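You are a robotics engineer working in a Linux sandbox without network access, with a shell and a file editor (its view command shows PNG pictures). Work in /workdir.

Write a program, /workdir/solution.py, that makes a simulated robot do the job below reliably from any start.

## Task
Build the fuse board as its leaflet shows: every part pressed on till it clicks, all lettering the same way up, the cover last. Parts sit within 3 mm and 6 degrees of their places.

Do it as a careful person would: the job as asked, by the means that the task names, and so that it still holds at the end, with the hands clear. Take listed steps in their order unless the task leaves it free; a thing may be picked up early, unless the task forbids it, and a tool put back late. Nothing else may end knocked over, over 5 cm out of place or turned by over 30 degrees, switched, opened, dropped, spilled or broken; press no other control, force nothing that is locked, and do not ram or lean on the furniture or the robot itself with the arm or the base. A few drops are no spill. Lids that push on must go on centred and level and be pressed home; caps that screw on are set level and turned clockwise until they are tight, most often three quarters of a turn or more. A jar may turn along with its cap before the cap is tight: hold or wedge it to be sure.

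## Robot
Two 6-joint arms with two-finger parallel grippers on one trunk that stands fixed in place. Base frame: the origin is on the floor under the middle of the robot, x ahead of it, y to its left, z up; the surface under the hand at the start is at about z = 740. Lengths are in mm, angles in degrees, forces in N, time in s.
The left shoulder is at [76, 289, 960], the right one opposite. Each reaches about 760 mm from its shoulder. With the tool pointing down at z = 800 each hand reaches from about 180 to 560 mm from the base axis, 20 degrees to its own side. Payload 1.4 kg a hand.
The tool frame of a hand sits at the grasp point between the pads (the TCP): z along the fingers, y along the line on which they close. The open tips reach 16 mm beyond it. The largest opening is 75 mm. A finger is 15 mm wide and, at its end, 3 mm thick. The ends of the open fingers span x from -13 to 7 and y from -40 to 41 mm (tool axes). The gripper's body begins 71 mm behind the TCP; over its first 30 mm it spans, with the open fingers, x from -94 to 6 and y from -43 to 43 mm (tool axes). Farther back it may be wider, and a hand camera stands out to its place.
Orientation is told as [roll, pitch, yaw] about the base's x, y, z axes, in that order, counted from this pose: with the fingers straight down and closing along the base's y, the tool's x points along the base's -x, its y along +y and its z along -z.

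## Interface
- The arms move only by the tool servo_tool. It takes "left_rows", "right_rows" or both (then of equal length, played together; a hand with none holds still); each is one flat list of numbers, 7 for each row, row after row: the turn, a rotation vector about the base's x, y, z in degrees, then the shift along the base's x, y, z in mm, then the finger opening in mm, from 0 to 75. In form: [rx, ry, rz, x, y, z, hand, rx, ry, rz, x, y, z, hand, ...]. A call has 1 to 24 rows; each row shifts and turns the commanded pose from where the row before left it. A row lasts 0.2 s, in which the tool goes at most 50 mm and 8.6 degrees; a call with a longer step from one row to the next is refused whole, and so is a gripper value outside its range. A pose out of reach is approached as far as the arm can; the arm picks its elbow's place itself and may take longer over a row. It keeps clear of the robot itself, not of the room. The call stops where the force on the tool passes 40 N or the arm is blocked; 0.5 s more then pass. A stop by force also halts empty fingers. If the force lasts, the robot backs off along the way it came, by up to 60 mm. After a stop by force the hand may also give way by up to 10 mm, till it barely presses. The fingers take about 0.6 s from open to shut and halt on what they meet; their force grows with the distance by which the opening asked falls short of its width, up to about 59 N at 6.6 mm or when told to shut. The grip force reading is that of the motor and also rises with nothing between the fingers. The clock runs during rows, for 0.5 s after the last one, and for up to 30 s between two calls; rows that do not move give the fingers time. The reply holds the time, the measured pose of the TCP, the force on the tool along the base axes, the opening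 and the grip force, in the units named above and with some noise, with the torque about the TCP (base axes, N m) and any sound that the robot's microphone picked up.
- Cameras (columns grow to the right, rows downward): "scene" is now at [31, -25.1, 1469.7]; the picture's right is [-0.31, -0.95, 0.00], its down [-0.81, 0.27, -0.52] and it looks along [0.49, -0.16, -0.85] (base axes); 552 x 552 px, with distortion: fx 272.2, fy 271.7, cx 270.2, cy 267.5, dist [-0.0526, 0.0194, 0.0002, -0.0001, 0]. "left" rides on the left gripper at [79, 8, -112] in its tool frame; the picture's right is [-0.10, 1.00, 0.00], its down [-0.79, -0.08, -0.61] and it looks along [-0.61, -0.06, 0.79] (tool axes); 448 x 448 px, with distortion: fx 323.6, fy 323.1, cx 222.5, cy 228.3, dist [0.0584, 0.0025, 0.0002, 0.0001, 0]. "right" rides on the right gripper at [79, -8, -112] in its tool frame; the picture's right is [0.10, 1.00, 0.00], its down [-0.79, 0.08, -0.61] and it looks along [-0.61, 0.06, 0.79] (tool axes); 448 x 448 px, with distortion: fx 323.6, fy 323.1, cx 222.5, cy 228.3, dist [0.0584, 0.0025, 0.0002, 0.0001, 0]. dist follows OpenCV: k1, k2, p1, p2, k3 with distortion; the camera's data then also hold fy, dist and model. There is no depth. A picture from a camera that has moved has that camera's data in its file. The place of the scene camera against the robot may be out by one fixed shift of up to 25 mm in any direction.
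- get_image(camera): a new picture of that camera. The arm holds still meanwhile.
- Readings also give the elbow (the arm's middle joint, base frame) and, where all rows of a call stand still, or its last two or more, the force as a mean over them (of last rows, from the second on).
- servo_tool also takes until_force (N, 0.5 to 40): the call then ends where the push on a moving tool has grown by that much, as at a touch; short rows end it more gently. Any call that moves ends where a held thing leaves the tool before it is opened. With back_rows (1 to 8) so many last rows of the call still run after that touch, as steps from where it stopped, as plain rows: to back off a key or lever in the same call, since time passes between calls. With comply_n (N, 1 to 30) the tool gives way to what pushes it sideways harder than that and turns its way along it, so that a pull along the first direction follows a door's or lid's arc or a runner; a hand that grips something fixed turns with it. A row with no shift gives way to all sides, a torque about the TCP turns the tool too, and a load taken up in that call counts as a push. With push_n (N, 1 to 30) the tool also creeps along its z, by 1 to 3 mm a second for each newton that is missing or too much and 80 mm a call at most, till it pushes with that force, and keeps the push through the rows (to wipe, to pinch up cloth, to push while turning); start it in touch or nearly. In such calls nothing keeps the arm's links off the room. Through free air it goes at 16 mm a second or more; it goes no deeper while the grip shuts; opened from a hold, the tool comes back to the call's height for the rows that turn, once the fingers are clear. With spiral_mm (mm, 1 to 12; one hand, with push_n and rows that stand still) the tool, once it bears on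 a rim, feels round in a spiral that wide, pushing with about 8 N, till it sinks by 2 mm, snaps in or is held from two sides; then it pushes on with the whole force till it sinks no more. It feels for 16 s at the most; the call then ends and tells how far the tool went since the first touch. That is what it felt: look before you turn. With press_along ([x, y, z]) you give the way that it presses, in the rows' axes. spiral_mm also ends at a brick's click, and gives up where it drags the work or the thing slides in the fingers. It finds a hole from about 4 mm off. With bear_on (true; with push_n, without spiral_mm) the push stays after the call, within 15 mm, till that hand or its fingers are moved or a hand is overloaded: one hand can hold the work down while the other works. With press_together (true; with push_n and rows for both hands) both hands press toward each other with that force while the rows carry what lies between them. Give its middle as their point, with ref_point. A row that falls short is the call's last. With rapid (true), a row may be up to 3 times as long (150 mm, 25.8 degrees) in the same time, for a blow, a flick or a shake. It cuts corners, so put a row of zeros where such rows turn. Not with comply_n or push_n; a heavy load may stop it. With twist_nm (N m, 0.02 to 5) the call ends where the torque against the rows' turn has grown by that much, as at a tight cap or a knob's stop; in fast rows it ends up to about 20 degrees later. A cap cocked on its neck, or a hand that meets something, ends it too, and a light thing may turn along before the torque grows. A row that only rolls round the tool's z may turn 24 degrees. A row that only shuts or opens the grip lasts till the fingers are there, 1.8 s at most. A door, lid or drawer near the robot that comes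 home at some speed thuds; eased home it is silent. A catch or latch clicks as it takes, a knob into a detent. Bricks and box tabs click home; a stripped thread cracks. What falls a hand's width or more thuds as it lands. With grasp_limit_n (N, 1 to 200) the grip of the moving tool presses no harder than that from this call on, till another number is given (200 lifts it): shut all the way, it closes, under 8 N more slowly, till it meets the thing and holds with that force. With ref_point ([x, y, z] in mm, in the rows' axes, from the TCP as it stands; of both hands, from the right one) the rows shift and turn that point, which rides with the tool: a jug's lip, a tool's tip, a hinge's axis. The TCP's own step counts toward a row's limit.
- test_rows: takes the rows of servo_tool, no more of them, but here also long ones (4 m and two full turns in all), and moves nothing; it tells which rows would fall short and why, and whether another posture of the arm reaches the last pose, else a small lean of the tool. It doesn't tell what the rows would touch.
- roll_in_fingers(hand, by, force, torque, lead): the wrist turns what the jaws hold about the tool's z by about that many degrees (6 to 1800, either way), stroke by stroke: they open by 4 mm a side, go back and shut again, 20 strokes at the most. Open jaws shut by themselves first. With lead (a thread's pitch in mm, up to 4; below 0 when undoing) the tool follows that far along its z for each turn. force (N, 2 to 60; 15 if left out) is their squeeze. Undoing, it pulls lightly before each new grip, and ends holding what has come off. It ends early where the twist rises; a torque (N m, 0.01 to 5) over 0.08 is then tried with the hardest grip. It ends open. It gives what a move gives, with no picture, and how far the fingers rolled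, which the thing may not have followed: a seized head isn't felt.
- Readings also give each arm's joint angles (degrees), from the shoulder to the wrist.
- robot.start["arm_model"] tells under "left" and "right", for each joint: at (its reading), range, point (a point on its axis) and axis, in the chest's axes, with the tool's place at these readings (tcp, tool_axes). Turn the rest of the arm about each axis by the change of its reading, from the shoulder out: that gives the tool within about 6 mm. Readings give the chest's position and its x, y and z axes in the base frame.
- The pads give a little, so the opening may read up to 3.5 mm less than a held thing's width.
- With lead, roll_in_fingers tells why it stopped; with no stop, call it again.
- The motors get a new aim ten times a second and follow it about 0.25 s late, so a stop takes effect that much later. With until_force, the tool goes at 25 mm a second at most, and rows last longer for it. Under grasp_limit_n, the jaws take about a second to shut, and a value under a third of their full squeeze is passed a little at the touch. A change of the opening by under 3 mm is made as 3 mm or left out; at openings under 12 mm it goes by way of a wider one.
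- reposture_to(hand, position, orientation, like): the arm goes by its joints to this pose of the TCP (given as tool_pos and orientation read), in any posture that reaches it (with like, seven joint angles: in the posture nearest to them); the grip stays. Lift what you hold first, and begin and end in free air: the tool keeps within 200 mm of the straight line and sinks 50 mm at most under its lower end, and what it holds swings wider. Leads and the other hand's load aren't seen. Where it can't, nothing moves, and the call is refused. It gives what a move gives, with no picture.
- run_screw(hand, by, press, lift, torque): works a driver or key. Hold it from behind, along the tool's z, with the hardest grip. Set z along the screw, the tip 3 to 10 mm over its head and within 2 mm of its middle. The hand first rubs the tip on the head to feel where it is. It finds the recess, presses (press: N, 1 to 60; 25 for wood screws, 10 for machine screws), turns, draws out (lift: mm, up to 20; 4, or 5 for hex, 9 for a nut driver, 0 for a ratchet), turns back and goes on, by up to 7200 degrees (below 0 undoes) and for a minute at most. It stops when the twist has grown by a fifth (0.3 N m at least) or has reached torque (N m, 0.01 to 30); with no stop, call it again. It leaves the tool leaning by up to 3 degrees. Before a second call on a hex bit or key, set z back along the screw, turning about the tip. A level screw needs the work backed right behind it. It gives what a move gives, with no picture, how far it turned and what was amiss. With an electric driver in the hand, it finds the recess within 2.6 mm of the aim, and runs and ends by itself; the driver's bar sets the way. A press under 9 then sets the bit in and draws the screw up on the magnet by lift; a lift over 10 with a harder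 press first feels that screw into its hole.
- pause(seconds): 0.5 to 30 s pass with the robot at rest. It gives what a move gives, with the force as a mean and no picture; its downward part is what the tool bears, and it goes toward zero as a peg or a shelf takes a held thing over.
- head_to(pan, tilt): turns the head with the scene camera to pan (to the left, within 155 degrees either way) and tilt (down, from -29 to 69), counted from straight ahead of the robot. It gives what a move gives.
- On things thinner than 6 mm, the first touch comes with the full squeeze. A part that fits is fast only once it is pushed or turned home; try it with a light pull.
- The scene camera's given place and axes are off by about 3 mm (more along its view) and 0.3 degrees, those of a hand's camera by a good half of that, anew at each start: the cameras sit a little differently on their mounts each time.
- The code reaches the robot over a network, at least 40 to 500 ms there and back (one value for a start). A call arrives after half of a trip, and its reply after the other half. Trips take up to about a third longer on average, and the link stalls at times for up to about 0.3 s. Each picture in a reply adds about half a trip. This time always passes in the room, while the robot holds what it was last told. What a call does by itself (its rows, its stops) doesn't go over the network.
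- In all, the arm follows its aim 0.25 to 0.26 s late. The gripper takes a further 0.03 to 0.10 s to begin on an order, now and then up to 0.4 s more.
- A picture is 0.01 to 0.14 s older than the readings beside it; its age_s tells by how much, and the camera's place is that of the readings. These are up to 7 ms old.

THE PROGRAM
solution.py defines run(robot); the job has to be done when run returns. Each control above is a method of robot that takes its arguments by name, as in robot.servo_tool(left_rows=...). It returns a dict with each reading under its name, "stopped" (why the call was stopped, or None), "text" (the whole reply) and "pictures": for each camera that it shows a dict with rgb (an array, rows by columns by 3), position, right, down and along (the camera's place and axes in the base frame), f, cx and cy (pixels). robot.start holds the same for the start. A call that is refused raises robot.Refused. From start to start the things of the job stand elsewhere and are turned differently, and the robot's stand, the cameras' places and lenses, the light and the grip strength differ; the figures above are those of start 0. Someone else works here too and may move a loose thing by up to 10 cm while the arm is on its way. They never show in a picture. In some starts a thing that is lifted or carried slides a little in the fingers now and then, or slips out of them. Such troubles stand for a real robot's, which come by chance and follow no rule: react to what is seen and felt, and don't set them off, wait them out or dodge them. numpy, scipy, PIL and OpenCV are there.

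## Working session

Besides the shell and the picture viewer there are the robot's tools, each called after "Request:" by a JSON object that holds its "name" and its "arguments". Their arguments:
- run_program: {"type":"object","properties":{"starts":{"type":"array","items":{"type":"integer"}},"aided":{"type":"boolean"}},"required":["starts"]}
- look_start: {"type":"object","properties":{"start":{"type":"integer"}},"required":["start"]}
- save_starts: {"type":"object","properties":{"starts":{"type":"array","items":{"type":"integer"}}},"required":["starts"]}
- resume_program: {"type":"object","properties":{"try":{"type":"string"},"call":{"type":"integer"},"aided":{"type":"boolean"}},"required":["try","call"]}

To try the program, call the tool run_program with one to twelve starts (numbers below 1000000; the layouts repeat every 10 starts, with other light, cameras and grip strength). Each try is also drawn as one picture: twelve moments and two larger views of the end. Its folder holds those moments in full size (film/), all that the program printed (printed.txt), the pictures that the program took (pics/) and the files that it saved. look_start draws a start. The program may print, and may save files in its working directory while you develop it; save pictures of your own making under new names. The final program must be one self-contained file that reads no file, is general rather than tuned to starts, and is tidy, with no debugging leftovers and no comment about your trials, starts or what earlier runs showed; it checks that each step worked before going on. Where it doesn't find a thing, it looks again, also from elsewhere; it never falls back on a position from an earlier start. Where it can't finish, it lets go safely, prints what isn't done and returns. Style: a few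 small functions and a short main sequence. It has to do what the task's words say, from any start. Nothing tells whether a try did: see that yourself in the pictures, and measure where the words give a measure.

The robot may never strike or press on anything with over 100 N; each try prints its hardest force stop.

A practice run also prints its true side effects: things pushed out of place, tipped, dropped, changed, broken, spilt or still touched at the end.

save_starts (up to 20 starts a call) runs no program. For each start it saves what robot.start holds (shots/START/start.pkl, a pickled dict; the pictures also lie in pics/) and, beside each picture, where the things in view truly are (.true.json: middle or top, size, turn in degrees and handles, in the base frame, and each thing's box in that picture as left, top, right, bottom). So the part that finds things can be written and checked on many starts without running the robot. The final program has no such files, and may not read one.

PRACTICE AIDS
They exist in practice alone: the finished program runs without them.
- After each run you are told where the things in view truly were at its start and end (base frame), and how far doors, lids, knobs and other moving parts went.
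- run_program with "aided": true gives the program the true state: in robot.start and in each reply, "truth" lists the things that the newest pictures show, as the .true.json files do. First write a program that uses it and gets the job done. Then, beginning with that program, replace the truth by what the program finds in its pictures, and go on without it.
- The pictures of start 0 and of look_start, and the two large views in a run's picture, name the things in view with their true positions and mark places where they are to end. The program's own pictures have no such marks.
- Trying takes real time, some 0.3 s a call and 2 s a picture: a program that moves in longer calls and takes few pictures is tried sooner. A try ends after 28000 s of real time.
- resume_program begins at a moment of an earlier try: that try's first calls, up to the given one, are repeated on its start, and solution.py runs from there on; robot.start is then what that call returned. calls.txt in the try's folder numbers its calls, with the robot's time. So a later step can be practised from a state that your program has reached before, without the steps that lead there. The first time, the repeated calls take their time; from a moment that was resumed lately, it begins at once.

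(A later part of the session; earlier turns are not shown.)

```bash
cd /workdir; cat src/d_plan.py src/e_arm.py
```

```text
from b_model import *
# ---------------------------------------------------------------- planning

CELL, MAP_START, MAP_SIZE = 4.0, np.array([-200.0, -1000.0]), (300, 500)
OFF, BARE, CLUTTER = range(3)
LOOK_FROM = 75
MOVE_COST = 6
OUTWARD = np.array([0, 12, -20, 8, 0, 0])


def cells(points):
    index = np.clip((points[..., :2] - MAP_START) / CELL + .5, 0, np.array(MAP_SIZE) - 1).astype(int)
    return index[..., 0], index[..., 1]


def disc(radius):
    return cv2.getStructuringElement(cv2.MORPH_ELLIPSE, (2 * int(radius / CELL) + 1,) * 2)


class Ground:
    """How high the things on the table stand, and how far each spot is from them and from the table's edge."""

    def __init__(self, things=(), floor=np.full(MAP_SIZE, OFF)):
        tops = np.float32(floor == CLUTTER) * 70
        for corners in sorted((c for t in things for c in apply(t.T, t.shape.corners)), key=lambda c: c[:, 2].max()):
            outline = cv2.convexHull(np.int32(np.column_stack(cells(corners)[::-1])))
            cv2.fillConvexPoly(tops, outline, float(corners[:, 2].max() - TABLE + 6))
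        self.room = cv2.distanceTransform(np.uint8((floor == BARE) & (tops == 0)), cv2.DIST_L2, 5) * CELL
        self.inland = cv2.distanceTransform(np.uint8(floor != OFF), cv2.DIST_L2, 5) * CELL
        self.tops = {margin: cv2.dilate(tops, disc(margin)) + TABLE for margin in (0, 4, 16)}
        self.wrist_floor = np.max([cv2.dilate(tops, disc(r)) + h for r, h in ((36, 68), (56, 56), (72, 32))], 0) + TABLE

    def clearance(self, points, margin):
        return (points[..., 2] - self.tops[margin][cells(points)]).min(-1)

    def wrist_clearance(self, tools):
        wrists = tools[..., :3, 3] + tools[..., :3, :3] @ WRIST
        return wrists[..., 2] - self.wrist_floor[cells(wrists)]


def lifted(side, T, height):
    """Tool poses on the way straight up from T, leaning outward as far as the reach calls for."""
    across = np.cross(unit((T[:3, 3] - SHOULDER[side]) * (1, 1, 0)), (0, 0, 1))
    shares = np.linspace(0, 1, int(height / 25) + 2)
    ways = np.array([[nudged(T, k * np.r_[0, 0, height, lean * across], T[:3, 3]) for k in shares] for lean in range(0, 60, 6)])
    return ways[np.minimum(leeway(side, ways).min(1), min(3, leeway(side, T) - 1)).argmax()]


def route(side, start, goal, points, ground):
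    """Joint angles that lead up, across and down, with the given points of the tool clear of the ground."""
    floors = [apply(T, points)[:, 2].min() for T in (start, goal)]
    least = min(2, leeway(side, start) - 1, leeway(side, goal) - 1)
    for level, bow in itertools.product(np.arange(min(floors), TABLE + 300, 15), (0, 1)):
        up, down = (joints_for(side, lifted(side, T, max(0, level - floor))) for T, floor in zip((start, goal), floors))
        if np.isfinite(up).all() and np.isfinite(down).all():
            shares = np.linspace(0, 1, 3 * int(max(abs(down[-1] - up[-1]) / (4, 4, 4, 7, 7, 8))) + 4)[:, None]
            across = up[-1] + shares * (down[-1] - up[-1]) + bow * np.sin(np.pi * shares) * OUTWARD
            tools = np.array([tool_at(side, q) for q in across])
            clear = min(ground.clearance(apply(tools, points), 16).min() - 12, ground.wrist_clearance(tools).min())
            if clear > 0 and leeway(side, tools).min() > least:
                return np.vstack([up[1:], across[::3], down[::-1]])
    raise Trouble(f'the {side} arm finds no clear way')


def viewpoints(point, distance, ground):
    """Arms and tool poses from which a hand's camera sees a point, the handiest first."""
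    turns = np.array(list(itertools.product(range(0, 360, 15), range(-40, 41, 10), range(-40, 41, 10))))
    tools = np.tile(pose(point), (len(turns), 1, 1))
    tools[:, :3, :3] = Rotation.from_euler('ZYX', turns, degrees=True).as_matrix() @ DOWN
    tools = tools @ pose((15, 0, -distance))
    steep = unit(apply(tools, CAMERA[None])[:, 0] - point)[:, 2]
    clear = ground.clearance(apply(tools, hand_points(75)), 16) > 20
    free = np.array([leeway(side, tools) for side in SIDES])
    far = np.array([[norm(point - SHOULDER[side])] for side in SIDES])
    costs = np.where(clear & (free > 4), 15 * (1 - steep) + np.maximum(0, 1 - free / 35) ** 2 * 3 + far / 150, np.inf)
    order = np.argsort(costs, None)[:np.isfinite(costs).sum()]
    return [(SIDES[k // len(tools)], tools[k % len(tools)]) for k in order]


def grasp_costs(kind, poses, ground, choice=None):
    """How awkward each grasp (or touch) is, by pose, arm and grasp; inf where it can't be done."""
    choice = choice or kind.grasps
    grasps, points = np.array([g.T for g in choice]), np.array([g.points for g in choice])
    lean = np.degrees(np.arccos(np.clip(-poses[:, 2, :3] @ grasps[:, :3, 2].T, -1, 1)))
    costs = np.full((len(poses), 2, len(grasps)), np.inf)
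    p, g = np.nonzero(lean < 61)
    tools = poses[p] @ grasps[g]
    clear = np.minimum(ground.wrist_clearance(tools), ground.wrist_clearance(backed(tools, LOOK_FROM))) > 0
    for arm, side in enumerate(SIDES):
        free = np.minimum(leeway(side, tools), leeway(side, backed(tools, LOOK_FROM)) + 1)
        costs[p, arm, g] = np.where(clear & (free > 4), (lean[p, g] / 35) ** 2 + np.maximum(0, 1 - free / 20) ** 2 * 5, np.inf)
    p, g = np.nonzero(np.isfinite(costs).any(1))
    for part in np.array_split(np.arange(len(p)), len(p) // 4000 + 1):
        hand = apply(poses[p[part]], points[g[part]])
        hand[:, -len(BODY):, 2] -= 8
        way = (poses[p[part], :3, :3] @ grasps[g[part], :3, 2:3]).transpose(0, 2, 1)
        hand = np.concatenate([hand - k * way for k in (0, 35, LOOK_FROM)], 1)
        cost = np.select([ground.clearance(hand, margin) > 0 for margin in (16, 4, 0)], (0, 6, 13), np.inf)
        costs[p[part], :, g[part]] += cost[:, None]
    return costs + kind.dislike(choice) + [g.cost for g in choice]


def sight_costs(kind, poses, ground):
    """How badly the hand's camera sees the thing on the way to each grasp: from too low, or past something."""
    middles = apply(poses, kind.shape.mid[None])
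    ways = apply(poses, np.array([apply(backed(g.T, LOOK_FROM), CAMERA) for g in kind.grasps])) - middles
    lines = np.stack([np.float32(middles + share * ways) for share in (.1, .18, .27, .4)], 2)
    hidden = 6 * (ground.clearance(lines, 4) < 0) + 3 * (ground.clearance(lines, 16) < 0)
    return (hidden + (6 * np.maximum(0, .7 - unit(ways)[..., 2])) ** 2)[:, None]


def vacant(shape, poses, ground):
    """Some of the poses at which a thing has room on the table, and a cost for being cramped or near its edge."""
    poses = poses[ground.room[cells(poses[:, :3, :3] @ shape.mid + poses[:, :3, 3])] > 20]
    poses = poses[ground.room[cells(apply(poses, shape.bulk))].min(1) > 14][:1500]
    under = cells(apply(poses, shape.bulk))
    return poses, ((45 - ground.room[under].min(1)).clip(0) / 14) ** 2 + ((120 - ground.inland[under].mean(1)).clip(0) / 40) ** 2


def places(kind, ground, rests):
    """Random places to put a thing down, and their costs."""
    rng = np.random.default_rng(0)
    poses = [kind.shape.resting(rest, rng.uniform((220, -560), (560, 200), (30000, 2)), rng.uniform(0, 360, 30000))
             for rest in rests]
    return vacant(kind.shape, rng.permutation(np.vstack(poses)), ground)


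def fit_cost(kind, grasp, seat):
    """How well a grasp suits pressing the part on: upright, clear of its neighbour, the camera over the board."""
    inward = grasp.T[:2, 0] @ seat[:2] < 0
    if abs(grasp.angle) > 23 or grasp.axis != ('x' if kind in BARS else 'y') or grasp.points[:, 2].min() < 10.5:
        return np.inf
    if kind in (FAULT, *BREAKERS):
        fingers = apply(grasp.T, finger_points(45))
        edges = np.linspace(fingers[:, :-1], fingers[:, 1:], 8)
        if (edges[edges[..., 2] < 67, 0] < kind.shape.bounds[0, 0] + 3).any():
            return np.inf
    return (grasp.angle / 12) ** 2 + (not inward)


Move = namedtuple('Move', 'cost thing side grasp goal final')
NO_MOVE = Move(np.inf, *[None] * 5)


def best(*moves):
    return min(moves, key=lambda move: move.cost)


def cheapest(thing, ground, goals, costs, grasps):
    """The cheapest move straight to one of the goals."""
    if not len(goals) or not grasps:
        return NO_MOVE
    ends, start = (grasp_costs(thing.kind, poses, ground, grasps) for poses in (goals, thing.T[None]))
    costs = start + ends + costs[:, None, None]
    goal, arm, grasp = np.unravel_index(costs.argmin(), costs.shape)
    return Move(costs.min(), thing, SIDES[arm], grasps[grasp], goals[goal], False)


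def plan(thing, ground, goals, goal_costs):
    """The first move of the cheapest way to one of the goals, by way of places on the table if need be."""
    kind, poses, ends = thing.kind, goals, goal_costs
    start = (grasp_costs(kind, thing.T[None], ground) + sight_costs(kind, thing.T[None], ground))[0]
    if (start + ends).min() > MOVE_COST + start.min() + ends.min():
        spots, cramped = places(kind, ground, kind.rests)
        cramped = cramped + norm(spots[:, :2, 3] - thing.spot, axis=1) / 400 + MOVE_COST
        poses, stops = np.vstack([goals, spots]), grasp_costs(kind, spots, ground)
        takes = stops + sight_costs(kind, spots, ground)
        for _ in range(3):
            onward = (takes + ends.min(0)).min((1, 2)) + cramped
            ends = np.concatenate([goal_costs, stops + onward[:, None, None]])
    end, arm, grasp = np.unravel_index((start + ends).argmin(), ends.shape)
    return Move((start + ends).min(), thing, SIDES[arm], kind.grasps[grasp], poses[end], end < len(goals))


def plan_fit(thing, ground, board, seat):
    kind, high = thing.kind, way_in(thing.kind)[0, :6]
    high[2] = board.shape.bounds[1, 2] + 18 - seat[2]
    seats = [pose(seat, rot(0, 0, turn)) for turn in ((0, 180) if kind is COVER else (0,))]
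    above = board.T @ np.array([[off_seat(kind, T, high) @ g.T for g in kind.grasps] for T in seats])
    free = np.stack([leeway(side, above) for side in SIDES], 1)
    costs = grasp_costs(kind, board.T @ seats, Ground()) + [fit_cost(kind, g, np.array(seat)) for g in kind.grasps]
    return plan(thing, ground, board.T @ seats, costs + np.where(free > 3, np.maximum(0, 2 - free / 7) ** 2, np.inf))


def plan_aside(thing, ground, spot):
    """A move that takes a thing well away from a spot."""
    goals, cramped = places(thing.kind, ground, thing.kind.rests[:1])
    gaps = norm(apply(goals, thing.shape.bulk)[..., :2] - spot, axis=-1).min(1, initial=220)
    costs = cramped + norm(goals[:, :2, 3] - thing.spot, axis=1) / 200 + (220 - gaps) / 8
    return plan(thing, ground, goals, grasp_costs(thing.kind, goals, ground) + costs[:, None, None])._replace(final=False)


def plan_drag(thing, ground):
    """A move that draws a lying part, or the board, over the table to where it is handier."""
    kind, outline = thing.kind, apply(thing.T, thing.shape.points[::5])
    shifts = [rot(0, 0, heading) @ (way, 0, 0) for heading in range(0, 360, 15) for way in (20, 35, 50, 70, 90, 120)]
    shifts = [s for s in shifts if ground.room[cells(outline + np.linspace(unit(s) * 14, s, 12)[:, None])].min() > 4]
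    if not shifts or kind is COVER or (kind in SMALL and thing.middle[2] > TABLE + 20):
        return NO_MOVE
    goals = np.array([pose(shift) @ thing.T for shift in shifts])
    touches = [Touch(thing, heading, lean) for heading in range(0, 360, 20) for lean in range(-50, 51, 10)]
    touches = [touch for touch in touches if touch.clear]
    if kind in SMALL:
        onward = np.minimum(grasp_costs(kind, goals, ground) + sight_costs(kind, goals, ground), 40).min((1, 2))
        onward += norm(goals[:, :2, 3] - (350, -150), axis=1) / 50
    else:
        onward = unhandy(goals) + 3
    return cheapest(thing, ground, goals, onward + norm(shifts, axis=1) / 50, touches)


def unhandy(poses):
    """How badly the back lies for the right arm, which does best with the rail across its reach."""
    out = poses[..., :2, 3] - SHOULDER['right'][:2]
    askew = np.degrees(np.arcsin(np.clip((unit(out) * poses[..., :2, 0]).sum(-1), -1, 1)))
    return ((norm(out, axis=-1) - 410) / 35) ** 2 + (askew / 11) ** 2


def plan_back(board, ground):
    """A move that carries or draws the board to a handier place."""
    rng = np.random.default_rng(0)
    bearings, reaches, askews = rng.normal((15, 420, 0), (15, 45, 15), (30000, 3)).T
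    spots = SHOULDER['right'] + Rotation.from_rotvec(np.outer(bearings, UP), degrees=True).apply(np.outer(reaches, (1, 0, 0)))
    goals = board.shape.resting(np.eye(3), spots[:, :2], bearings + askews + rng.choice((-90, 90), 30000))
    goals, cramped = vacant(board.shape, goals, ground)
    turns = np.degrees(np.arccos(np.clip(goals[:, :2, 0] @ board.T[:2, 0], -1, 1)))
    costs = unhandy(goals) + cramped + norm(goals[:, :2, 3] - board.spot, axis=1) / 50 + turns / 90
    return best(cheapest(board, ground, goals, costs, board.kind.grasps), plan_drag(board, ground))
from c_vision import *
from d_plan import *
# ---------------------------------------------------------------- moving an arm

PARK = {'left': pose((240, 450, 1000), rot(0, 0, 30) @ DOWN), 'right': pose((240, -450, 1000), rot(0, 0, -30) @ DOWN)}
STIFFNESS = np.radians([80e3, 83e3, 76e3, 10e3, 10e3, 10e3])
FRICTION, FRICTION_BY_REACH = np.array([.38, .25, 1.1, 1.03, 1.13, .84]), np.array([0, .0036, 0, 0, 0, 0])
GENTLE, FIRM = 25, 200
LIKELY_ERROR = np.array([.3, .5, .5, 4, 2, 2, 30, 30, 30])


class Arm:
    """An arm with soft joints. Each joint is aimed past its goal by the lag that its friction causes."""

    def __init__(self, robot, side):
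        self.robot, self.side, self.opening, self.squeeze = robot, side, 75.0, FIRM
        self.held, self.grasp, self.emptied = None, None, False
        self.bias, self.friction, self.moves = np.array([0, -.3, 0, -.1, 0, 0]), FRICTION, 0
        self.sightings, self.clicks, ERRORS[side] = [], 0, NO_ERROR
        self.note(robot.start)
        self.mount = mount_votes(View(robot.start['pictures'][side]), self.reading, self.width) - norm(MOUNT_SHIFTS, axis=1) / 80
        self.reset()

    @property
    def T(self):
        return tool_at(self.side, self.q)

    @property
    def parked(self):
        return apart(self.T, PARK[self.side])[0] < 40

    def note(self, reply):
        turn = Rotation.from_euler('xyz', reply[self.side + '_orientation'], degrees=True)
        self.reading = pose(reply[self.side + '_tool_pos'], turn.as_matrix() @ DOWN)
        self.q, self.width = joints_for(self.side, self.reading, NO_ERROR), reply[self.side + '_width']
        self.reply = self.listen(reply)

    def listen(self, reply):
        """Counts the parts that are heard to click on, less those that pop off."""
        heard = ''.join(line for line in reply['text'].splitlines() if line.startswith('heard'))
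        self.clicks += heard.count('snap') - heard.count('pop')
        return reply

    def calibrate(self, shape, T):
        """Learns the arm's errors from a thing that is seen at T and must rest on the table; returns its pose anew."""
        seen, middle = inv(self.T) @ T, pose(shape.mid)
        trust = min(1.3, shape.size / 110) * np.array([70, 70, 70, .5])
        self.sightings = self.sightings[-14:] + [(self.q, seen @ middle, (shape.settled(T) @ middle)[2], trust)]
        ahead = pose(SHOULDER[self.side] + (290, 0, 0), DOWN)
        home = joints_for(self.side, ahead, NO_ERROR)

        def misfit(error):
            off = [((tool_at(self.side, q, error) @ U)[2] - rest) * weight for q, U, rest, weight in self.sightings]
            return np.r_[np.ravel(off), error / LIKELY_ERROR, (tool_at(self.side, home, error) - ahead)[:3, 3] / (2, 2, 4)]

        ERRORS[self.side] = least_squares(misfit, ERRORS[self.side], loss='soft_l1', f_scale=2, x_scale=LIKELY_ERROR, ftol=.01).x
        return self.T @ seen

    def reset(self):
        """Makes the commanded pose known by sending the arm to where it is."""
        self.aim = self.q
        self.note(self.robot.reposture_to(hand=self.side, position=list(self.reply[self.side + '_tool_pos']),
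                                          orientation=list(self.reply[self.side + '_orientation'])))

    def send(self, aims, free=False):
        """Runs the command through joint angles and returns what was told. In free air a stop is a trouble."""
        rows, told, aims = [], '', np.clip(aims, LOW + .5, HIGH - .5)
        for A, B in itertools.pairwise(tool_at(self.side, q, NO_ERROR) for q in [self.aim, *aims]):
            count = int(max(np.divide(apart(A, B), (48, 8.3)))) + 1
            rows += [[*rotvec(B[:3, :3] @ A[:3, :3].T) / count, *(B - A)[:3, 3] / count, self.opening]] * count
        for first in range(0, len(rows), 24):
            reply = self.robot.servo_tool(**{self.side + '_rows': np.ravel(rows[first:first + 24]).tolist()},
                                          grasp_limit_n=self.squeeze)
            told += reply['text']
            self.note(reply)
            if reply['stopped'] or 'out of reach' in told:
                self.emptied = 'left the tool' in told
                self.reset()
                if free or self.emptied:
                    raise Trouble(f'the {self.side} arm {reply["stopped"] or "fell short"}')
                return told
        self.aim = aims[-1]
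        return told

    def torque_shift(self, q, force, point):
        """How far to aim the joints past their angles to push with a force at a point."""
        frames = np.array(chain(self.side, q)[:6])
        axes = np.einsum('ijk,ik->ij', frames[:, :3, :3], AXES) * SENSE[self.side][:, None]
        return np.cross(axes, point - frames[:, :3, 3]) @ force / STIFFNESS

    def lag(self, q, way):
        """How far the joints trail their aims when they turn the given ways."""
        tool = tool_at(self.side, q)
        reach = norm((backed(tool, 100)[:3, 3] - SHOULDER[self.side])[:2])
        lag = self.bias + way * (self.friction + reach * FRICTION_BY_REACH)
        if self.held:
            thing, T = self.held
            lag += self.torque_shift(q, thing.kind.weight * UP, apply(tool @ T, thing.shape.mid))
        return lag

    def follow(self, path, free=True):
        """Moves the joints along a path; in free air the lags are learnt from where they end."""
        at, aim, aims, way, run = self.q, self.aim, [], np.zeros(6), np.zeros(6)
        for q in path:
            moving = abs(q - at) > .06
            turning = moving & (np.sign(q - at) != way)
            way, run = np.where(moving, np.sign(q - at), way), run * ~turning + abs(q - at) * moving
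            if not aims:
                aims.append(np.where(turning, at + self.lag(at, .8 * way), aim))
            at, aim = np.where(moving, q, at), np.where(moving, q + self.lag(q, way), aim)
            aims.append(aim)
        told = self.send(aims + [aim], free)
        if free:
            self.moves += 1
            miss = np.clip(at - self.q, -1, 1) * np.minimum(1, run) * max(.15, 1 / (self.moves + 2))
            self.bias, self.friction = self.bias + miss, self.friction + miss * way / 3
        return told

    def joints(self, tools):
        path = joints_for(self.side, np.array(tools))
        if not ((LOW < path) & (path < HIGH)).all():
            raise Trouble(f'the {self.side} arm does not reach there')
        return path

    def line(self, T, step=10, free=True):
        count = int(max(np.divide(apart(self.T, T), (step, step / 3)))) + 1
        return self.follow(self.joints([between(self.T, T, k / count) for k in range(1, count + 1)]), free)

    def travel(self, T, ground):
        """Goes to a pose by the lowest way that clears the things on the table."""
        points = hand_points(self.opening)
        if self.held:
            points = np.vstack([points, apply(self.held[1], self.held[0].shape.bulk)])
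        self.follow(route(self.side, self.T, T, points, ground))

    def grip(self, opening):
        self.opening = opening
        return self.send([self.aim] * 2)

    def press(self, point, sideways=0):
        """Pushes down at a point, harder and harder; tells whether something clicked."""
        q = self.q
        for force in range(9, 40, 3):
            told = self.follow([q + self.torque_shift(q, sideways - force * UP, point)], False)
            if 'snap' in told or 'stopped' in told:
                break
        return 'snap' in told

    def relax(self):
        """Eases a push down to one that the joints' friction holds."""
        aim = self.q + self.lag(self.q, 0) + self.torque_shift(self.q, -3 * UP, self.T[:3, 3])
        self.send(np.linspace(self.aim, aim, 4)[1:])

    def look(self):
        """A picture from the hand's camera, whose true place on the hand is learnt from the fingertips in it."""
        view = View(self.listen(self.robot.get_image(camera=self.side))['pictures'][self.side])
        if not self.held and self.width > 50:
            self.mount += mount_votes(view, self.reading, self.width)
        view.T = self.T @ pose(MOUNT_SHIFTS[self.mount.argmax()]) @ inv(self.reading) @ view.T
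        view.hide_hand(self.T, self.width)
        return view
```

```bash
cd /workdir; cat src/f_bench.py src/g_task.py
```

```text
from d_find import *
from e_arm import *
# ---------------------------------------------------------------- keeping track of the table

SPOTS = np.pad(MAP_START + CELL * np.stack(np.indices(MAP_SIZE), -1), ((0, 0), (0, 0), (0, 1)))
HEAD_PANS = (-15, -25, -5)
NOOKS = [(x, y, 0) for x in (-70, 70) for y in (-60, 60)]


class Bench:
    """The robot, and what it knows of the things on the table."""

    def __init__(self, robot):
        self.robot, self.arms = robot, {side: Arm(robot, side) for side in SIDES}
        self.back, self.steps, self.things, self.lost, self.shut = BACK, list(STEPS), [], [], False
        self.floor, self.shift, self.sightings, self.doubts = np.full(MAP_SIZE, OFF), np.zeros(3), [], 0

    @property
    def board(self):
        for thing in self.things:
            if thing.kind is self.back:
                return thing
        raise Trouble('the back is not found')

    @property
    def loose(self):
        """How many of the parts on the board have not clicked."""
        return max(0, len(STEPS) - len(self.steps) - sum(arm.clicks for arm in self.arms.values()))

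    @property
    def wanted(self):
        return [kind for kind in SMALL if kind in dict(self.steps)]

    def missing(self):
        return Counter([LEAFLET, self.back, *(kind for kind, _ in self.steps)]) - Counter(t.kind for t in self.things)

    def add(self, kind):
        """Makes the part of the next step one with the board."""
        board, kind.failed, self.doubts = self.board, [], 0
        boxes = board.shape.boxes + shifted(kind.shape.boxes, self.steps.pop(0)[1])
        self.back = Kind('board', boxes, 3, board.kind.weight + kind.weight, holds=RAIL)
        self.things = [Thing(self.back, board.T) if t is board else t for t in self.things]

    def forget(self, thing):
        self.things = [t for t in self.things if t is not thing]
        self.lost.append(thing)

    def doubt(self, kind):
        """Has the next survey look for a part from elsewhere: also on the big things, and among surplus parts."""
        surplus = Counter(t.kind for t in self.things if t.kind in SMALL) - Counter(kind for kind, _ in self.steps)
        self.things = [t for t in self.things if t.kind not in surplus]
        nooks = [t.T @ pose(nook) for t in self.things if t.kind in (self.back, COVER) for nook in NOOKS]
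        self.lost.append(Thing(kind, nooks[self.doubts % len(nooks)]))
        self.doubts += 1

    def ground(self, *without):
        return Ground([t for t in self.things if t not in without], self.floor)

    def park(self, *sides):
        for arm in (self.arms[side] for side in sides):
            if not arm.parked:
                arm.travel(PARK[arm.side], self.ground())

    def arm(self, side):
        """An arm to work with; the other one is taken out of its way."""
        self.park(*set(SIDES) - {side})
        if self.arms[side].parked:
            self.arms[side].reset()
        return self.arms[side]

    def overview(self):
        self.park(*SIDES)
        self.robot.head_to(pan=HEAD_PANS[self.doubts % 3], tilt=55)
        view = View(self.robot.get_image(camera='scene')['pictures']['scene'])
        view.T[:3, 3] += self.shift
        return Paint(view)

    def track(self, paint):
        """Follows the known things in a picture from the head, and returns those that it does not show."""
        lost = []
        for thing in self.things:
            score, T = paint.slide(thing.shape, thing.T, 24, 30)
            if thing.kind not in SMALL:
                shoved = paint.slide(thing.shape, thing.T, 110, 14)[1]
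                score, T = ranked([(score + .015, T), paint.polish(thing.shape, T), paint.polish(thing.shape, shoved)])[0]
            if score > (.22 if thing.kind in SMALL else .45) and not thing.perched:
                thing.T = T
                paint.claim(thing.shape, T)
            else:
                lost.append(thing)
        return lost

    def chart(self, paint):
        """Maps the table's top, and the clutter on it that no known thing explains; bulky clutter gets a wide berth."""
        top = paint.top()
        odd = top * ~paint.table * ~paint.shaded * (1 - cv2.dilate(paint.taken, np.ones((7, 7))))
        kinds = top + cv2.morphologyEx(odd, cv2.MORPH_OPEN, np.ones((4, 4)))
        self.floor = paint.view.at(kinds, paint.view.project(pose((0, 0, TABLE)), SPOTS))
        self.floor[cv2.dilate(cv2.erode(np.uint8(self.floor == CLUTTER), disc(12)), disc(44)) > 0] = CLUTTER

    def calibrate(self, paint, thing):
        """Shifts the head camera so that it sees things where the hands' cameras do."""
        eye = paint.view.T[:3, 3]
        eye -= self.shift
        score, T = paint.slide(thing.shape, thing.T, 40, 30)
        if score > .5:
            ray = unit(apply(T, thing.shape.mid) - eye)
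            self.sightings.append((np.eye(3) - np.outer(ray, ray), thing.middle - eye))
            self.shift = np.linalg.solve(sum(across for across, _ in self.sightings) + .2 * np.eye(3),
                                         sum(across @ way for across, way in self.sightings))
        eye += self.shift

    def views(self, spot, distance):
        """Looks at a spot with a hand's camera, then from a second side; yields the arm and its picture."""
        ground = self.ground()
        views = viewpoints(np.r_[spot, TABLE + 25], distance, ground)
        views = views[len(views) * (self.doubts % 4) // 20:]
        for side, tool in views[:1] + [v for v in views if apart(v[1], views[0][1])[1] > 60][:1]:
            arm = self.arm(side)
            arm.opening = 75
            arm.travel(tool, ground)
            yield arm, Paint(arm.look())

    def inspect(self, spot, kinds, distance):
        """What a hand's camera makes out on the table at a spot; None if nothing."""
        known = [t for t in self.things if t.kind in SMALL or t.kind not in kinds]
        for arm, paint in self.views(spot, distance):
            score, T, kind = identify(paint, kinds, spot, 35, known)
            if score > (.37 if kind in BARS else .42):
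                return Thing(kind, kind.shape.settled(arm.calibrate(kind.shape, T)))

    def retrace(self, lost):
        """Looks for a part where it was last known to be; it may have come to lie on something."""
        for _, paint in self.views(lost.spot, 150):
            score, T = rummage(paint, lost.kind, lost.spot, self.things)
            thing = Thing(lost.kind, T)
            if score > .47:
                return self.things.append(thing if thing.perched else Thing(lost.kind, lost.shape.settled(T)))

    def search(self, paint):
        """Finds what is missing: the head's picture tells where to look, a hand's camera what lies there."""
        for kind in [kind for kind in self.missing() if kind not in SMALL]:
            score, T = find(paint, kind)
            if score < .45:
                continue
            self.things.append(Thing(kind, T))
            if kind is not LEAFLET:
                self.chart(paint)
                self.calibrate(paint, self.inspect(self.things[-1].spot, [kind], 170) or self.things[-1])
                self.things[-1].T = T = paint.slide(kind.shape, T, 30, 30)[1]
            paint.claim(kind.shape, T)
        self.chart(paint)
        for _ in range(sum(self.missing().values()) + 4):
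            spots = blobs(paint)
            if not self.missing() or not spots:
                break
            thing = self.inspect(spots[0], self.wanted, 110)
            if thing:
                self.calibrate(paint, thing)
                self.things.append(thing)
                paint.claim(thing.shape, paint.slide(thing.shape, thing.T, 20, 30)[1])
            if not thing or norm(thing.spot - spots[0]) > 35:
                paint.claim(MARKER, pose((*spots[0], TABLE + 25)))

    def survey(self):
        """Brings the knowledge of the table up to date."""
        paint = self.overview()
        for thing in self.track(paint):
            self.forget(thing)
        if self.missing():
            self.search(paint)
            paint = self.overview()
            for thing in self.track(paint):
                paint.claim(thing.shape, thing.T)
        self.chart(paint)
        for thing in self.lost[:-3:-1]:
            if thing.kind in SMALL and thing.kind in self.missing():
                self.retrace(thing)
from f_bench import *
# ---------------------------------------------------------------- picking up and putting down

HALF_TURN = pose(R=rot(0, 0, 180))


def widening(view, shape, guess, frame, tries, others):
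    """The best match of a shape; a wider try (doubt, span) is made if the first is poor, and kept if clearly better."""
    score, T = match(view, shape, Guess(guess, frame, tries[0][0]), tries[0][1], others)
    wider = match(view, shape, Guess(guess, frame, tries[1][0]), tries[1][1], others) if score < .47 else (0, T)
    return wider if wider[0] > score + .05 else (score, T)


def locate(arm, view, thing, T):
    """The pose of a thing near T as the hand's camera shows it."""
    others = [(arm.held[0].shape, arm.T @ arm.held[1])] if arm.held else []
    tries = (np.repeat((4, 1.2), 3), 10), (np.repeat((10, 2.5), 3), 40)
    score, T = widening(view, thing.shape, T, pose(arm.T[:3, 3]), tries, others)
    if score < .25:
        raise Trouble(f'the {thing.kind.name} is not where it should be')
    return T


def gauge(arm, view, others=()):
    """Measures how the held thing sits between the fingers."""
    thing, T = arm.held
    tries = ((1.5, .7, 1.5, .7, 1.5, .7), 8), ((4, 1.5, 4, .7, 4, .7), 18)
    score, T = widening(view, thing.shape, arm.T @ T, arm.T, tries, others)
    if score > .25:
        arm.held = thing, inv(arm.T) @ T
    return score


def recognise(bench, arm, thing):
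    """The pose of the thing before the hand; what is known of it is put right if it is not as expected."""
    paint, others = Paint(arm.look()), [t for t in bench.things if t is not thing]
    score, T, kind = judge(paint, thing.kind, Guess(thing.T, pose(arm.T[:3, 3]), (10, 10, 10, 2.5, 2.5, 4)), 40)
    afresh = identify(paint, bench.wanted if kind in SMALL else [kind], Thing(kind, T).spot if score > .3 else thing.spot, 25, others)
    score, T, kind = ranked([(score + .04, T, kind), afresh])[0]
    if score > .4:
        T = arm.calibrate(kind.shape, T)
        for U in (T, T @ HALF_TURN)[:1 + (kind in (*BARS, COVER))]:
            if kind is thing.kind and max(np.divide(apart(U, thing.T), (30, 14))) < 1:
                return U
        bench.things.append(Thing(kind, kind.shape.settled(T)))
    bench.forget(thing)
    raise Trouble(f'the {thing.kind.name} is not as expected')


def line_up(arm, thing, T, tool):
    """Brings the hand in line with a pose in the thing's frame, a little short of it; returns the thing's pose."""
    for _ in range(4):
        arm.line(backed(T @ tool, 33))
        T = locate(arm, arm.look(), thing, T)
        if norm((inv(arm.T) @ T @ tool)[:2, 3] * (.7, 1)) < 3:
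            break
    return T


def reach(bench, move):
    """Brings the hand to its place on a thing; returns the arm and the thing's pose."""
    arm, thing, tool = bench.arm(move.side), move.thing, move.grasp.T
    arm.opening = move.grasp.opening or 75
    arm.travel(backed(thing.T @ tool, LOOK_FROM), bench.ground())
    T = locate(arm, arm.look(), thing, thing.T) if thing.perched else recognise(bench, arm, thing)
    arm.opening = move.grasp.opening
    T = line_up(arm, thing, T, tool)
    arm.line(T @ tool, 5, free=False)
    return arm, T


def pick(bench, move):
    (arm, T), thing, grasp = reach(bench, move), move.thing, move.grasp
    miss = inv(arm.T) @ T @ grasp.T
    arm.grip(0)
    if abs(arm.width - grasp.width + 1) > 3.5:
        raise Trouble(f'the grip on the {thing.kind.name} failed')
    bench.things.remove(thing)
    arm.held = thing, pose(miss[:3, 3] * (1, 0, 1), rot(0, rotvec(miss[:3, :3])[1], 0)) @ inv(grasp.T)
    arm.grasp, arm.squeeze = grasp, GENTLE if thing.kind in SMALL else FIRM
    arm.follow(arm.joints(lifted(arm.side, arm.T, 30)))
    gauge(arm, arm.look())
    return arm


def let_go(arm, opening):
    arm.held, arm.emptied, arm.squeeze = None, False, FIRM
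    arm.relax()
    arm.grip(min(75, opening))
    arm.line(backed(arm.T, 35), free=False)


def put_down(bench, arm, goal):
    arm.travel(raised(goal @ inv(arm.held[1]), 25), bench.ground())
    gauge(arm, arm.look())
    thing, held = arm.held
    tool = goal @ inv(held)
    for depth in range(-3, 45, 5):
        arm.line(raised(tool, -depth), 7, free=False)
        if arm.T[2, 3] > tool[2, 3] - depth + 5:
            break
    thing.T = thing.shape.settled(arm.T @ held)
    bench.things.append(thing)
    let_go(arm, arm.width + 16)


def put_back(bench, arm):
    """Puts the held thing down where it came from; if that fails, picks another place for the next try."""
    thing, ground = arm.held[0], bench.ground()
    try:
        put_down(bench, arm, thing.T)
    except (Trouble, bench.robot.Refused):
        goals, cramped = places(thing.kind, ground, [thing.shape.settled(thing.T)[:3, :3]])
        if arm.held and len(goals):
            costs = grasp_costs(thing.kind, goals, ground, [arm.grasp])[:, SIDES.index(arm.side), 0] + cramped
            thing.T = goals[(costs + 20 * (norm(goals[:, :2, 3] - thing.spot, axis=1) < 60)).argmin()]
        raise


def drag(bench, move):
    arm, T = reach(bench, move)
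    tools = [pose(shift) @ T @ move.grasp.T for shift in np.linspace(0, (move.goal - move.thing.T)[:3, 3], 14)]
    push = 4 + 1.5 * max(1.3, move.thing.kind.weight)
    forces = np.outer(np.arange(14) > 0, .4 * push * unit((tools[-1] - tools[0])[:3, 3])) - push * UP
    arm.follow([q + arm.torque_shift(q, force, U[:3, 3]) for q, force, U in zip(arm.joints(tools), forces, tools)], False)
    move.thing.T = move.thing.shape.settled(arm.T @ inv(move.grasp.T))
    let_go(arm, 0)
```

```bash
cd /workdir; cat src/h_fit.py src/i_main.py; cat build.py; cat dev/sub.py
```

```text
from g_task import *
# ---------------------------------------------------------------- fitting a part

class Fit:
    """The way of a held part into its seat on the board."""

    def __init__(self, bench, arm, goal):
        self.arm, self.board, self.kind = arm, bench.board, arm.held[0].kind
        self.seat, self.T = inv(self.board.T) @ goal, self.board.T
        self.way = way_in(self.kind)

    def tool(self, change):
        """The tool's pose with the part shifted from its seat, and leaning."""
        return self.T @ off_seat(self.kind, self.seat, change) @ inv(self.arm.held[1])

    def look(self):
        """Finds board and part anew; returns the part's shift from its seat in the board's axes."""
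        view = self.arm.look()
        self.T = locate(self.arm, view, self.board, self.T)
        self.board.T = self.board.shape.settled(self.T)
        gauge(self.arm, view, [(self.board.shape, self.T)])
        return (inv(self.T) @ self.arm.T @ self.arm.held[1] - self.seat)[:3, 3]

    def slide(self, lean, twist):
        """Goes the way into the seat, a module with some more lean and twist; tells whether that made the part click."""
        steps = np.vstack([np.linspace(a, b, 5)[1:] for a, b in itertools.pairwise(self.way)])
        if self.kind in MODULES:
            steps[:, 4:6] += lean, twist
        point = (self.tool(np.zeros(6)) if self.kind is COVER else self.T @ self.seat)[:3, 3]
        path = self.arm.joints([self.tool(step[:6]) for step in steps])
        pushes = [self.arm.torque_shift(q, self.T[:3, :3] @ step[6:], point) for q, step in zip(path, steps)]
        return 'snap' in self.arm.follow(path + pushes, False)

    def seated(self, slack):
        """Whether the part is seen to lie in its seat."""
        return (abs(self.look()) < np.add(5 if self.kind is COVER else (3.5, 2.5, 4.2), slack)).all()

    def press(self):
        """Presses the part till it clicks. The cover is held too far from its middle for that, and is pressed later."""
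        return self.kind is COVER or self.arm.press((self.T @ self.seat)[:3, 3], self.T[:3, :2] @ self.way[-1, 6:8])


def insert(bench, arm, goal):
    fit, ground = Fit(bench, arm, goal), bench.ground()
    if apply(inv(arm.held[1]), hand_points(arm.width))[:, 2].min() < 7.5:
        raise Trouble(f'the {fit.kind.name} is held too low')
    start, above = fit.way[0, :6], fit.way[0, :6].copy()
    above[2] = max(start[2] + 10, 8 - ground.clearance(apply(goal, arm.held[0].shape.bulk), 16))
    arm.travel(fit.tool(above), ground)
    fit.look()
    arm.squeeze = FIRM
    arm.line(fit.tool(above))
    for slack, lean, twist in ((0, 0, 0), (.3, 1.2, 0), (.6, 1.5, .8), (.9, 2, -.8)):
        arm.line(fit.tool(start))
        fit.look()
        if fit.slide(lean, twist) or fit.seated(slack) and fit.press():
            bench.add(fit.kind)
            let_go(arm, arm.width + (7 if fit.kind in BARS else 12))
            return
        arm.relax()
        arm.line(raised(arm.T, start[2] - 5), 5, False)
    raise Trouble(f'the {fit.kind.name} does not click')


def press_home(bench, kind, seat):
    """Presses with the fingertips on a part that lies in its place: on a nose, or on both sides of the cover's window."""
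    spot, opening = ((0, 0, 47), 64) if kind is COVER else ((0, 6, 66), 0)
    board, point = bench.board, np.add(seat, spot)
    tools = {lean: backed(pose(point, rot(0, lean[0], 0) @ rot(0, 0, lean[1]) @ DOWN), 17)
             for lean in itertools.product(range(-24, 25, 6), (0, 180))}
    side, lean = max(itertools.product(SIDES, tools), key=lambda way: min(
        15, *leeway(way[0], np.array([backed(board.T @ tools[way[1]], k) for k in (0, 50)]))) - abs(way[1][0]) / 3)
    arm = bench.arm(side)
    arm.opening = opening
    arm.travel(backed(board.T @ tools[lean], 50), bench.ground())
    T = line_up(arm, board, locate(arm, arm.look(), board, board.T), tools[lean])
    arm.line(raised(T @ tools[lean], -3), 5, free=False)
    clicked = arm.press(apply(T, point))
    let_go(arm, opening)
    return clicked


def fasten(bench):
    """Presses the parts on the rail again, the last one first, while a click is owed."""
    for kind, seat in STEPS[len(BARS):len(STEPS) - len(bench.steps)][::-1]:
        if bench.loose:
            press_home(bench, kind, seat)
from h_fit import *
# ---------------------------------------------------------------- the job

MOVES_PER_PART = 14
AWKWARD = 32


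def detours(bench, part, seat):
    """Moves that may help to fit an awkward part: of itself, the board or a neighbour. They cost what follows, too."""
    board = bench.board
    near = [t for t in bench.things if t.kind in (*SMALL, COVER) and t is not part
            and norm(apply(t.T, t.shape.bulk)[:, :2] - part.spot, axis=1).min() < 120]
    for move in [plan_drag(part, bench.ground(part)), plan_back(board, bench.ground(board)),
                 *(plan_aside(t, bench.ground(t), part.spot) for t in near)]:
        if np.isfinite(move.cost):
            after = {t: Thing(t.kind, move.goal) if t is move.thing else t for t in bench.things}
            then = plan_fit(after.pop(part), Ground(after.values(), bench.floor), after[board], seat)
            yield move._replace(cost=MOVE_COST + move.cost / 2 + min(then.cost, 80))


def next_move(bench, kind, seat):
    """The best move toward fitting a part of this kind."""
    board, gain = bench.board, 3 if kind in (*BARS, MAIN) else 10
    for thing in (t for t in bench.things if t.perched):
        move = plan_aside(thing, bench.ground(thing), board.spot)
        if np.isfinite(move.cost):
            return move
    move = plan_back(board, bench.ground(board))
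    if move.cost + gain < unhandy(board.T):
        return move
    parts = [t for t in bench.things if t.kind is kind]
    if not parts:
        bench.doubt(kind)
        raise Trouble(f'the {kind.name} is not found')
    move = best(*(plan_fit(part, bench.ground(part), board, seat) for part in parts))
    if move.cost > AWKWARD:
        move = best(move, *(detour for part in parts for detour in detours(bench, part, seat)))
    if move.cost == np.inf:
        raise Trouble(f'no way is found to take the {kind.name}')
    return move


def work(bench):
    """Looks at the table and makes one move."""
    bench.survey()
    if not bench.steps:
        bench.shut = press_home(bench, *STEPS[-1]) or not bench.loose
        return
    move = next_move(bench, *bench.steps[0])
    try:
        if isinstance(move.grasp, Touch):
            drag(bench, move)
        else:
            (insert if move.final else put_down)(bench, pick(bench, move), move.goal)
    except (Trouble, bench.robot.Refused):
        move.thing.kind.failed.append((move.side, move.grasp))
        raise
    if move.final and bench.steps:
        fasten(bench)


def recover(bench):
    """Puts what is still held back where it came from, and frees the hands."""
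    for arm in bench.arms.values():
        if arm.held and arm.width > 2 and not arm.emptied:
            put_back(bench, arm)
        elif arm.opening == 0:
            if arm.held:
                bench.forget(Thing(arm.held[0].kind, arm.T @ arm.held[1]))
            let_go(arm, arm.width + 16)


def attempt(action, bench):
    """Does something, and tells whether that went without trouble."""
    try:
        recover(bench)
        action(bench)
        return True
    except (Trouble, bench.robot.Refused, IndexError, ValueError) as trouble:
        print(trouble)


def run(robot):
    bench, moves = Bench(robot), Counter()
    while not bench.shut and moves[len(bench.steps)] < MOVES_PER_PART:
        moves[len(bench.steps)] += 1
        attempt(work, bench)
    any(attempt(lambda bench: bench.park(*SIDES), bench) for _ in range(3))
    if bench.steps:
        print('Not fitted: ' + ', '.join(kind.name for kind, _ in bench.steps))
    else:
        print('Not every part was heard to click.' if bench.loose else 'The fuse board is built.')
"""build.py [tail files...]: joins src/*.py (and dev tails) into solution.py"""
import glob,re,sys
parts=[]
for f in sorted(glob.glob('/workdir/src/?_*.py')):
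    s=re.sub(r'^from [a-z]_\w+ import \*\n','',open(f).read(),flags=re.M)
    parts.append(s.strip('\n'))
for f in sys.argv[1:]: parts.append(re.sub(r'^from [a-z]_\w+ import \*\n','',open(f).read(),flags=re.M).strip('\n'))
open('/workdir/solution.py','w').write('\n\n\n'.join(parts)+'\n')
compile(open('/workdir/solution.py').read(),'solution.py','exec')
print('built',sum(p.count('\n')+3 for p in parts),'lines')
def sub(f,*pairs):
    f='/workdir/'+f;s=open(f).read()
    for a,b in zip(pairs[::2],pairs[1::2]):
        assert s.count(a)==1,(f,a,s.count(a))
        s=s.replace(a,b)
    open(f,'w').write(s)
```

```bash
cd /workdir; cp -r src src_052b; awk 'length>120 {print FILENAME":"FNR":"length}' src/?_*.py
```

```text
src/a_geom.py:82:121
src/a_geom.py:128:122
src/b_model.py:87:128
src/b_model.py:88:127
src/b_model.py:121:121
src/b_model.py:125:126
src/b_model.py:147:125
src/b_model.py:184:157
src/b_model.py:190:122
src/b_model.py:219:123
src/b_model.py:220:121
src/b_model.py:257:126
src/d_find.py:11:121
src/d_find.py:35:123
src/d_find.py:69:124
src/d_find.py:88:125
src/d_find.py:127:123
src/d_find.py:141:124
src/d_plan.py:45:128
src/d_plan.py:91:127
src/d_plan.py:117:129
src/d_plan.py:190:122
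src/d_plan.py:222:126
src/e_arm.py:21:129
src/e_arm.py:54:123
src/e_arm.py:56:129
src/f_bench.py:85:122
src/g_task.py:38:134
src/g_task.py:125:122
src/h_fit.py:25:121
src/h_fit.py:66:122
```

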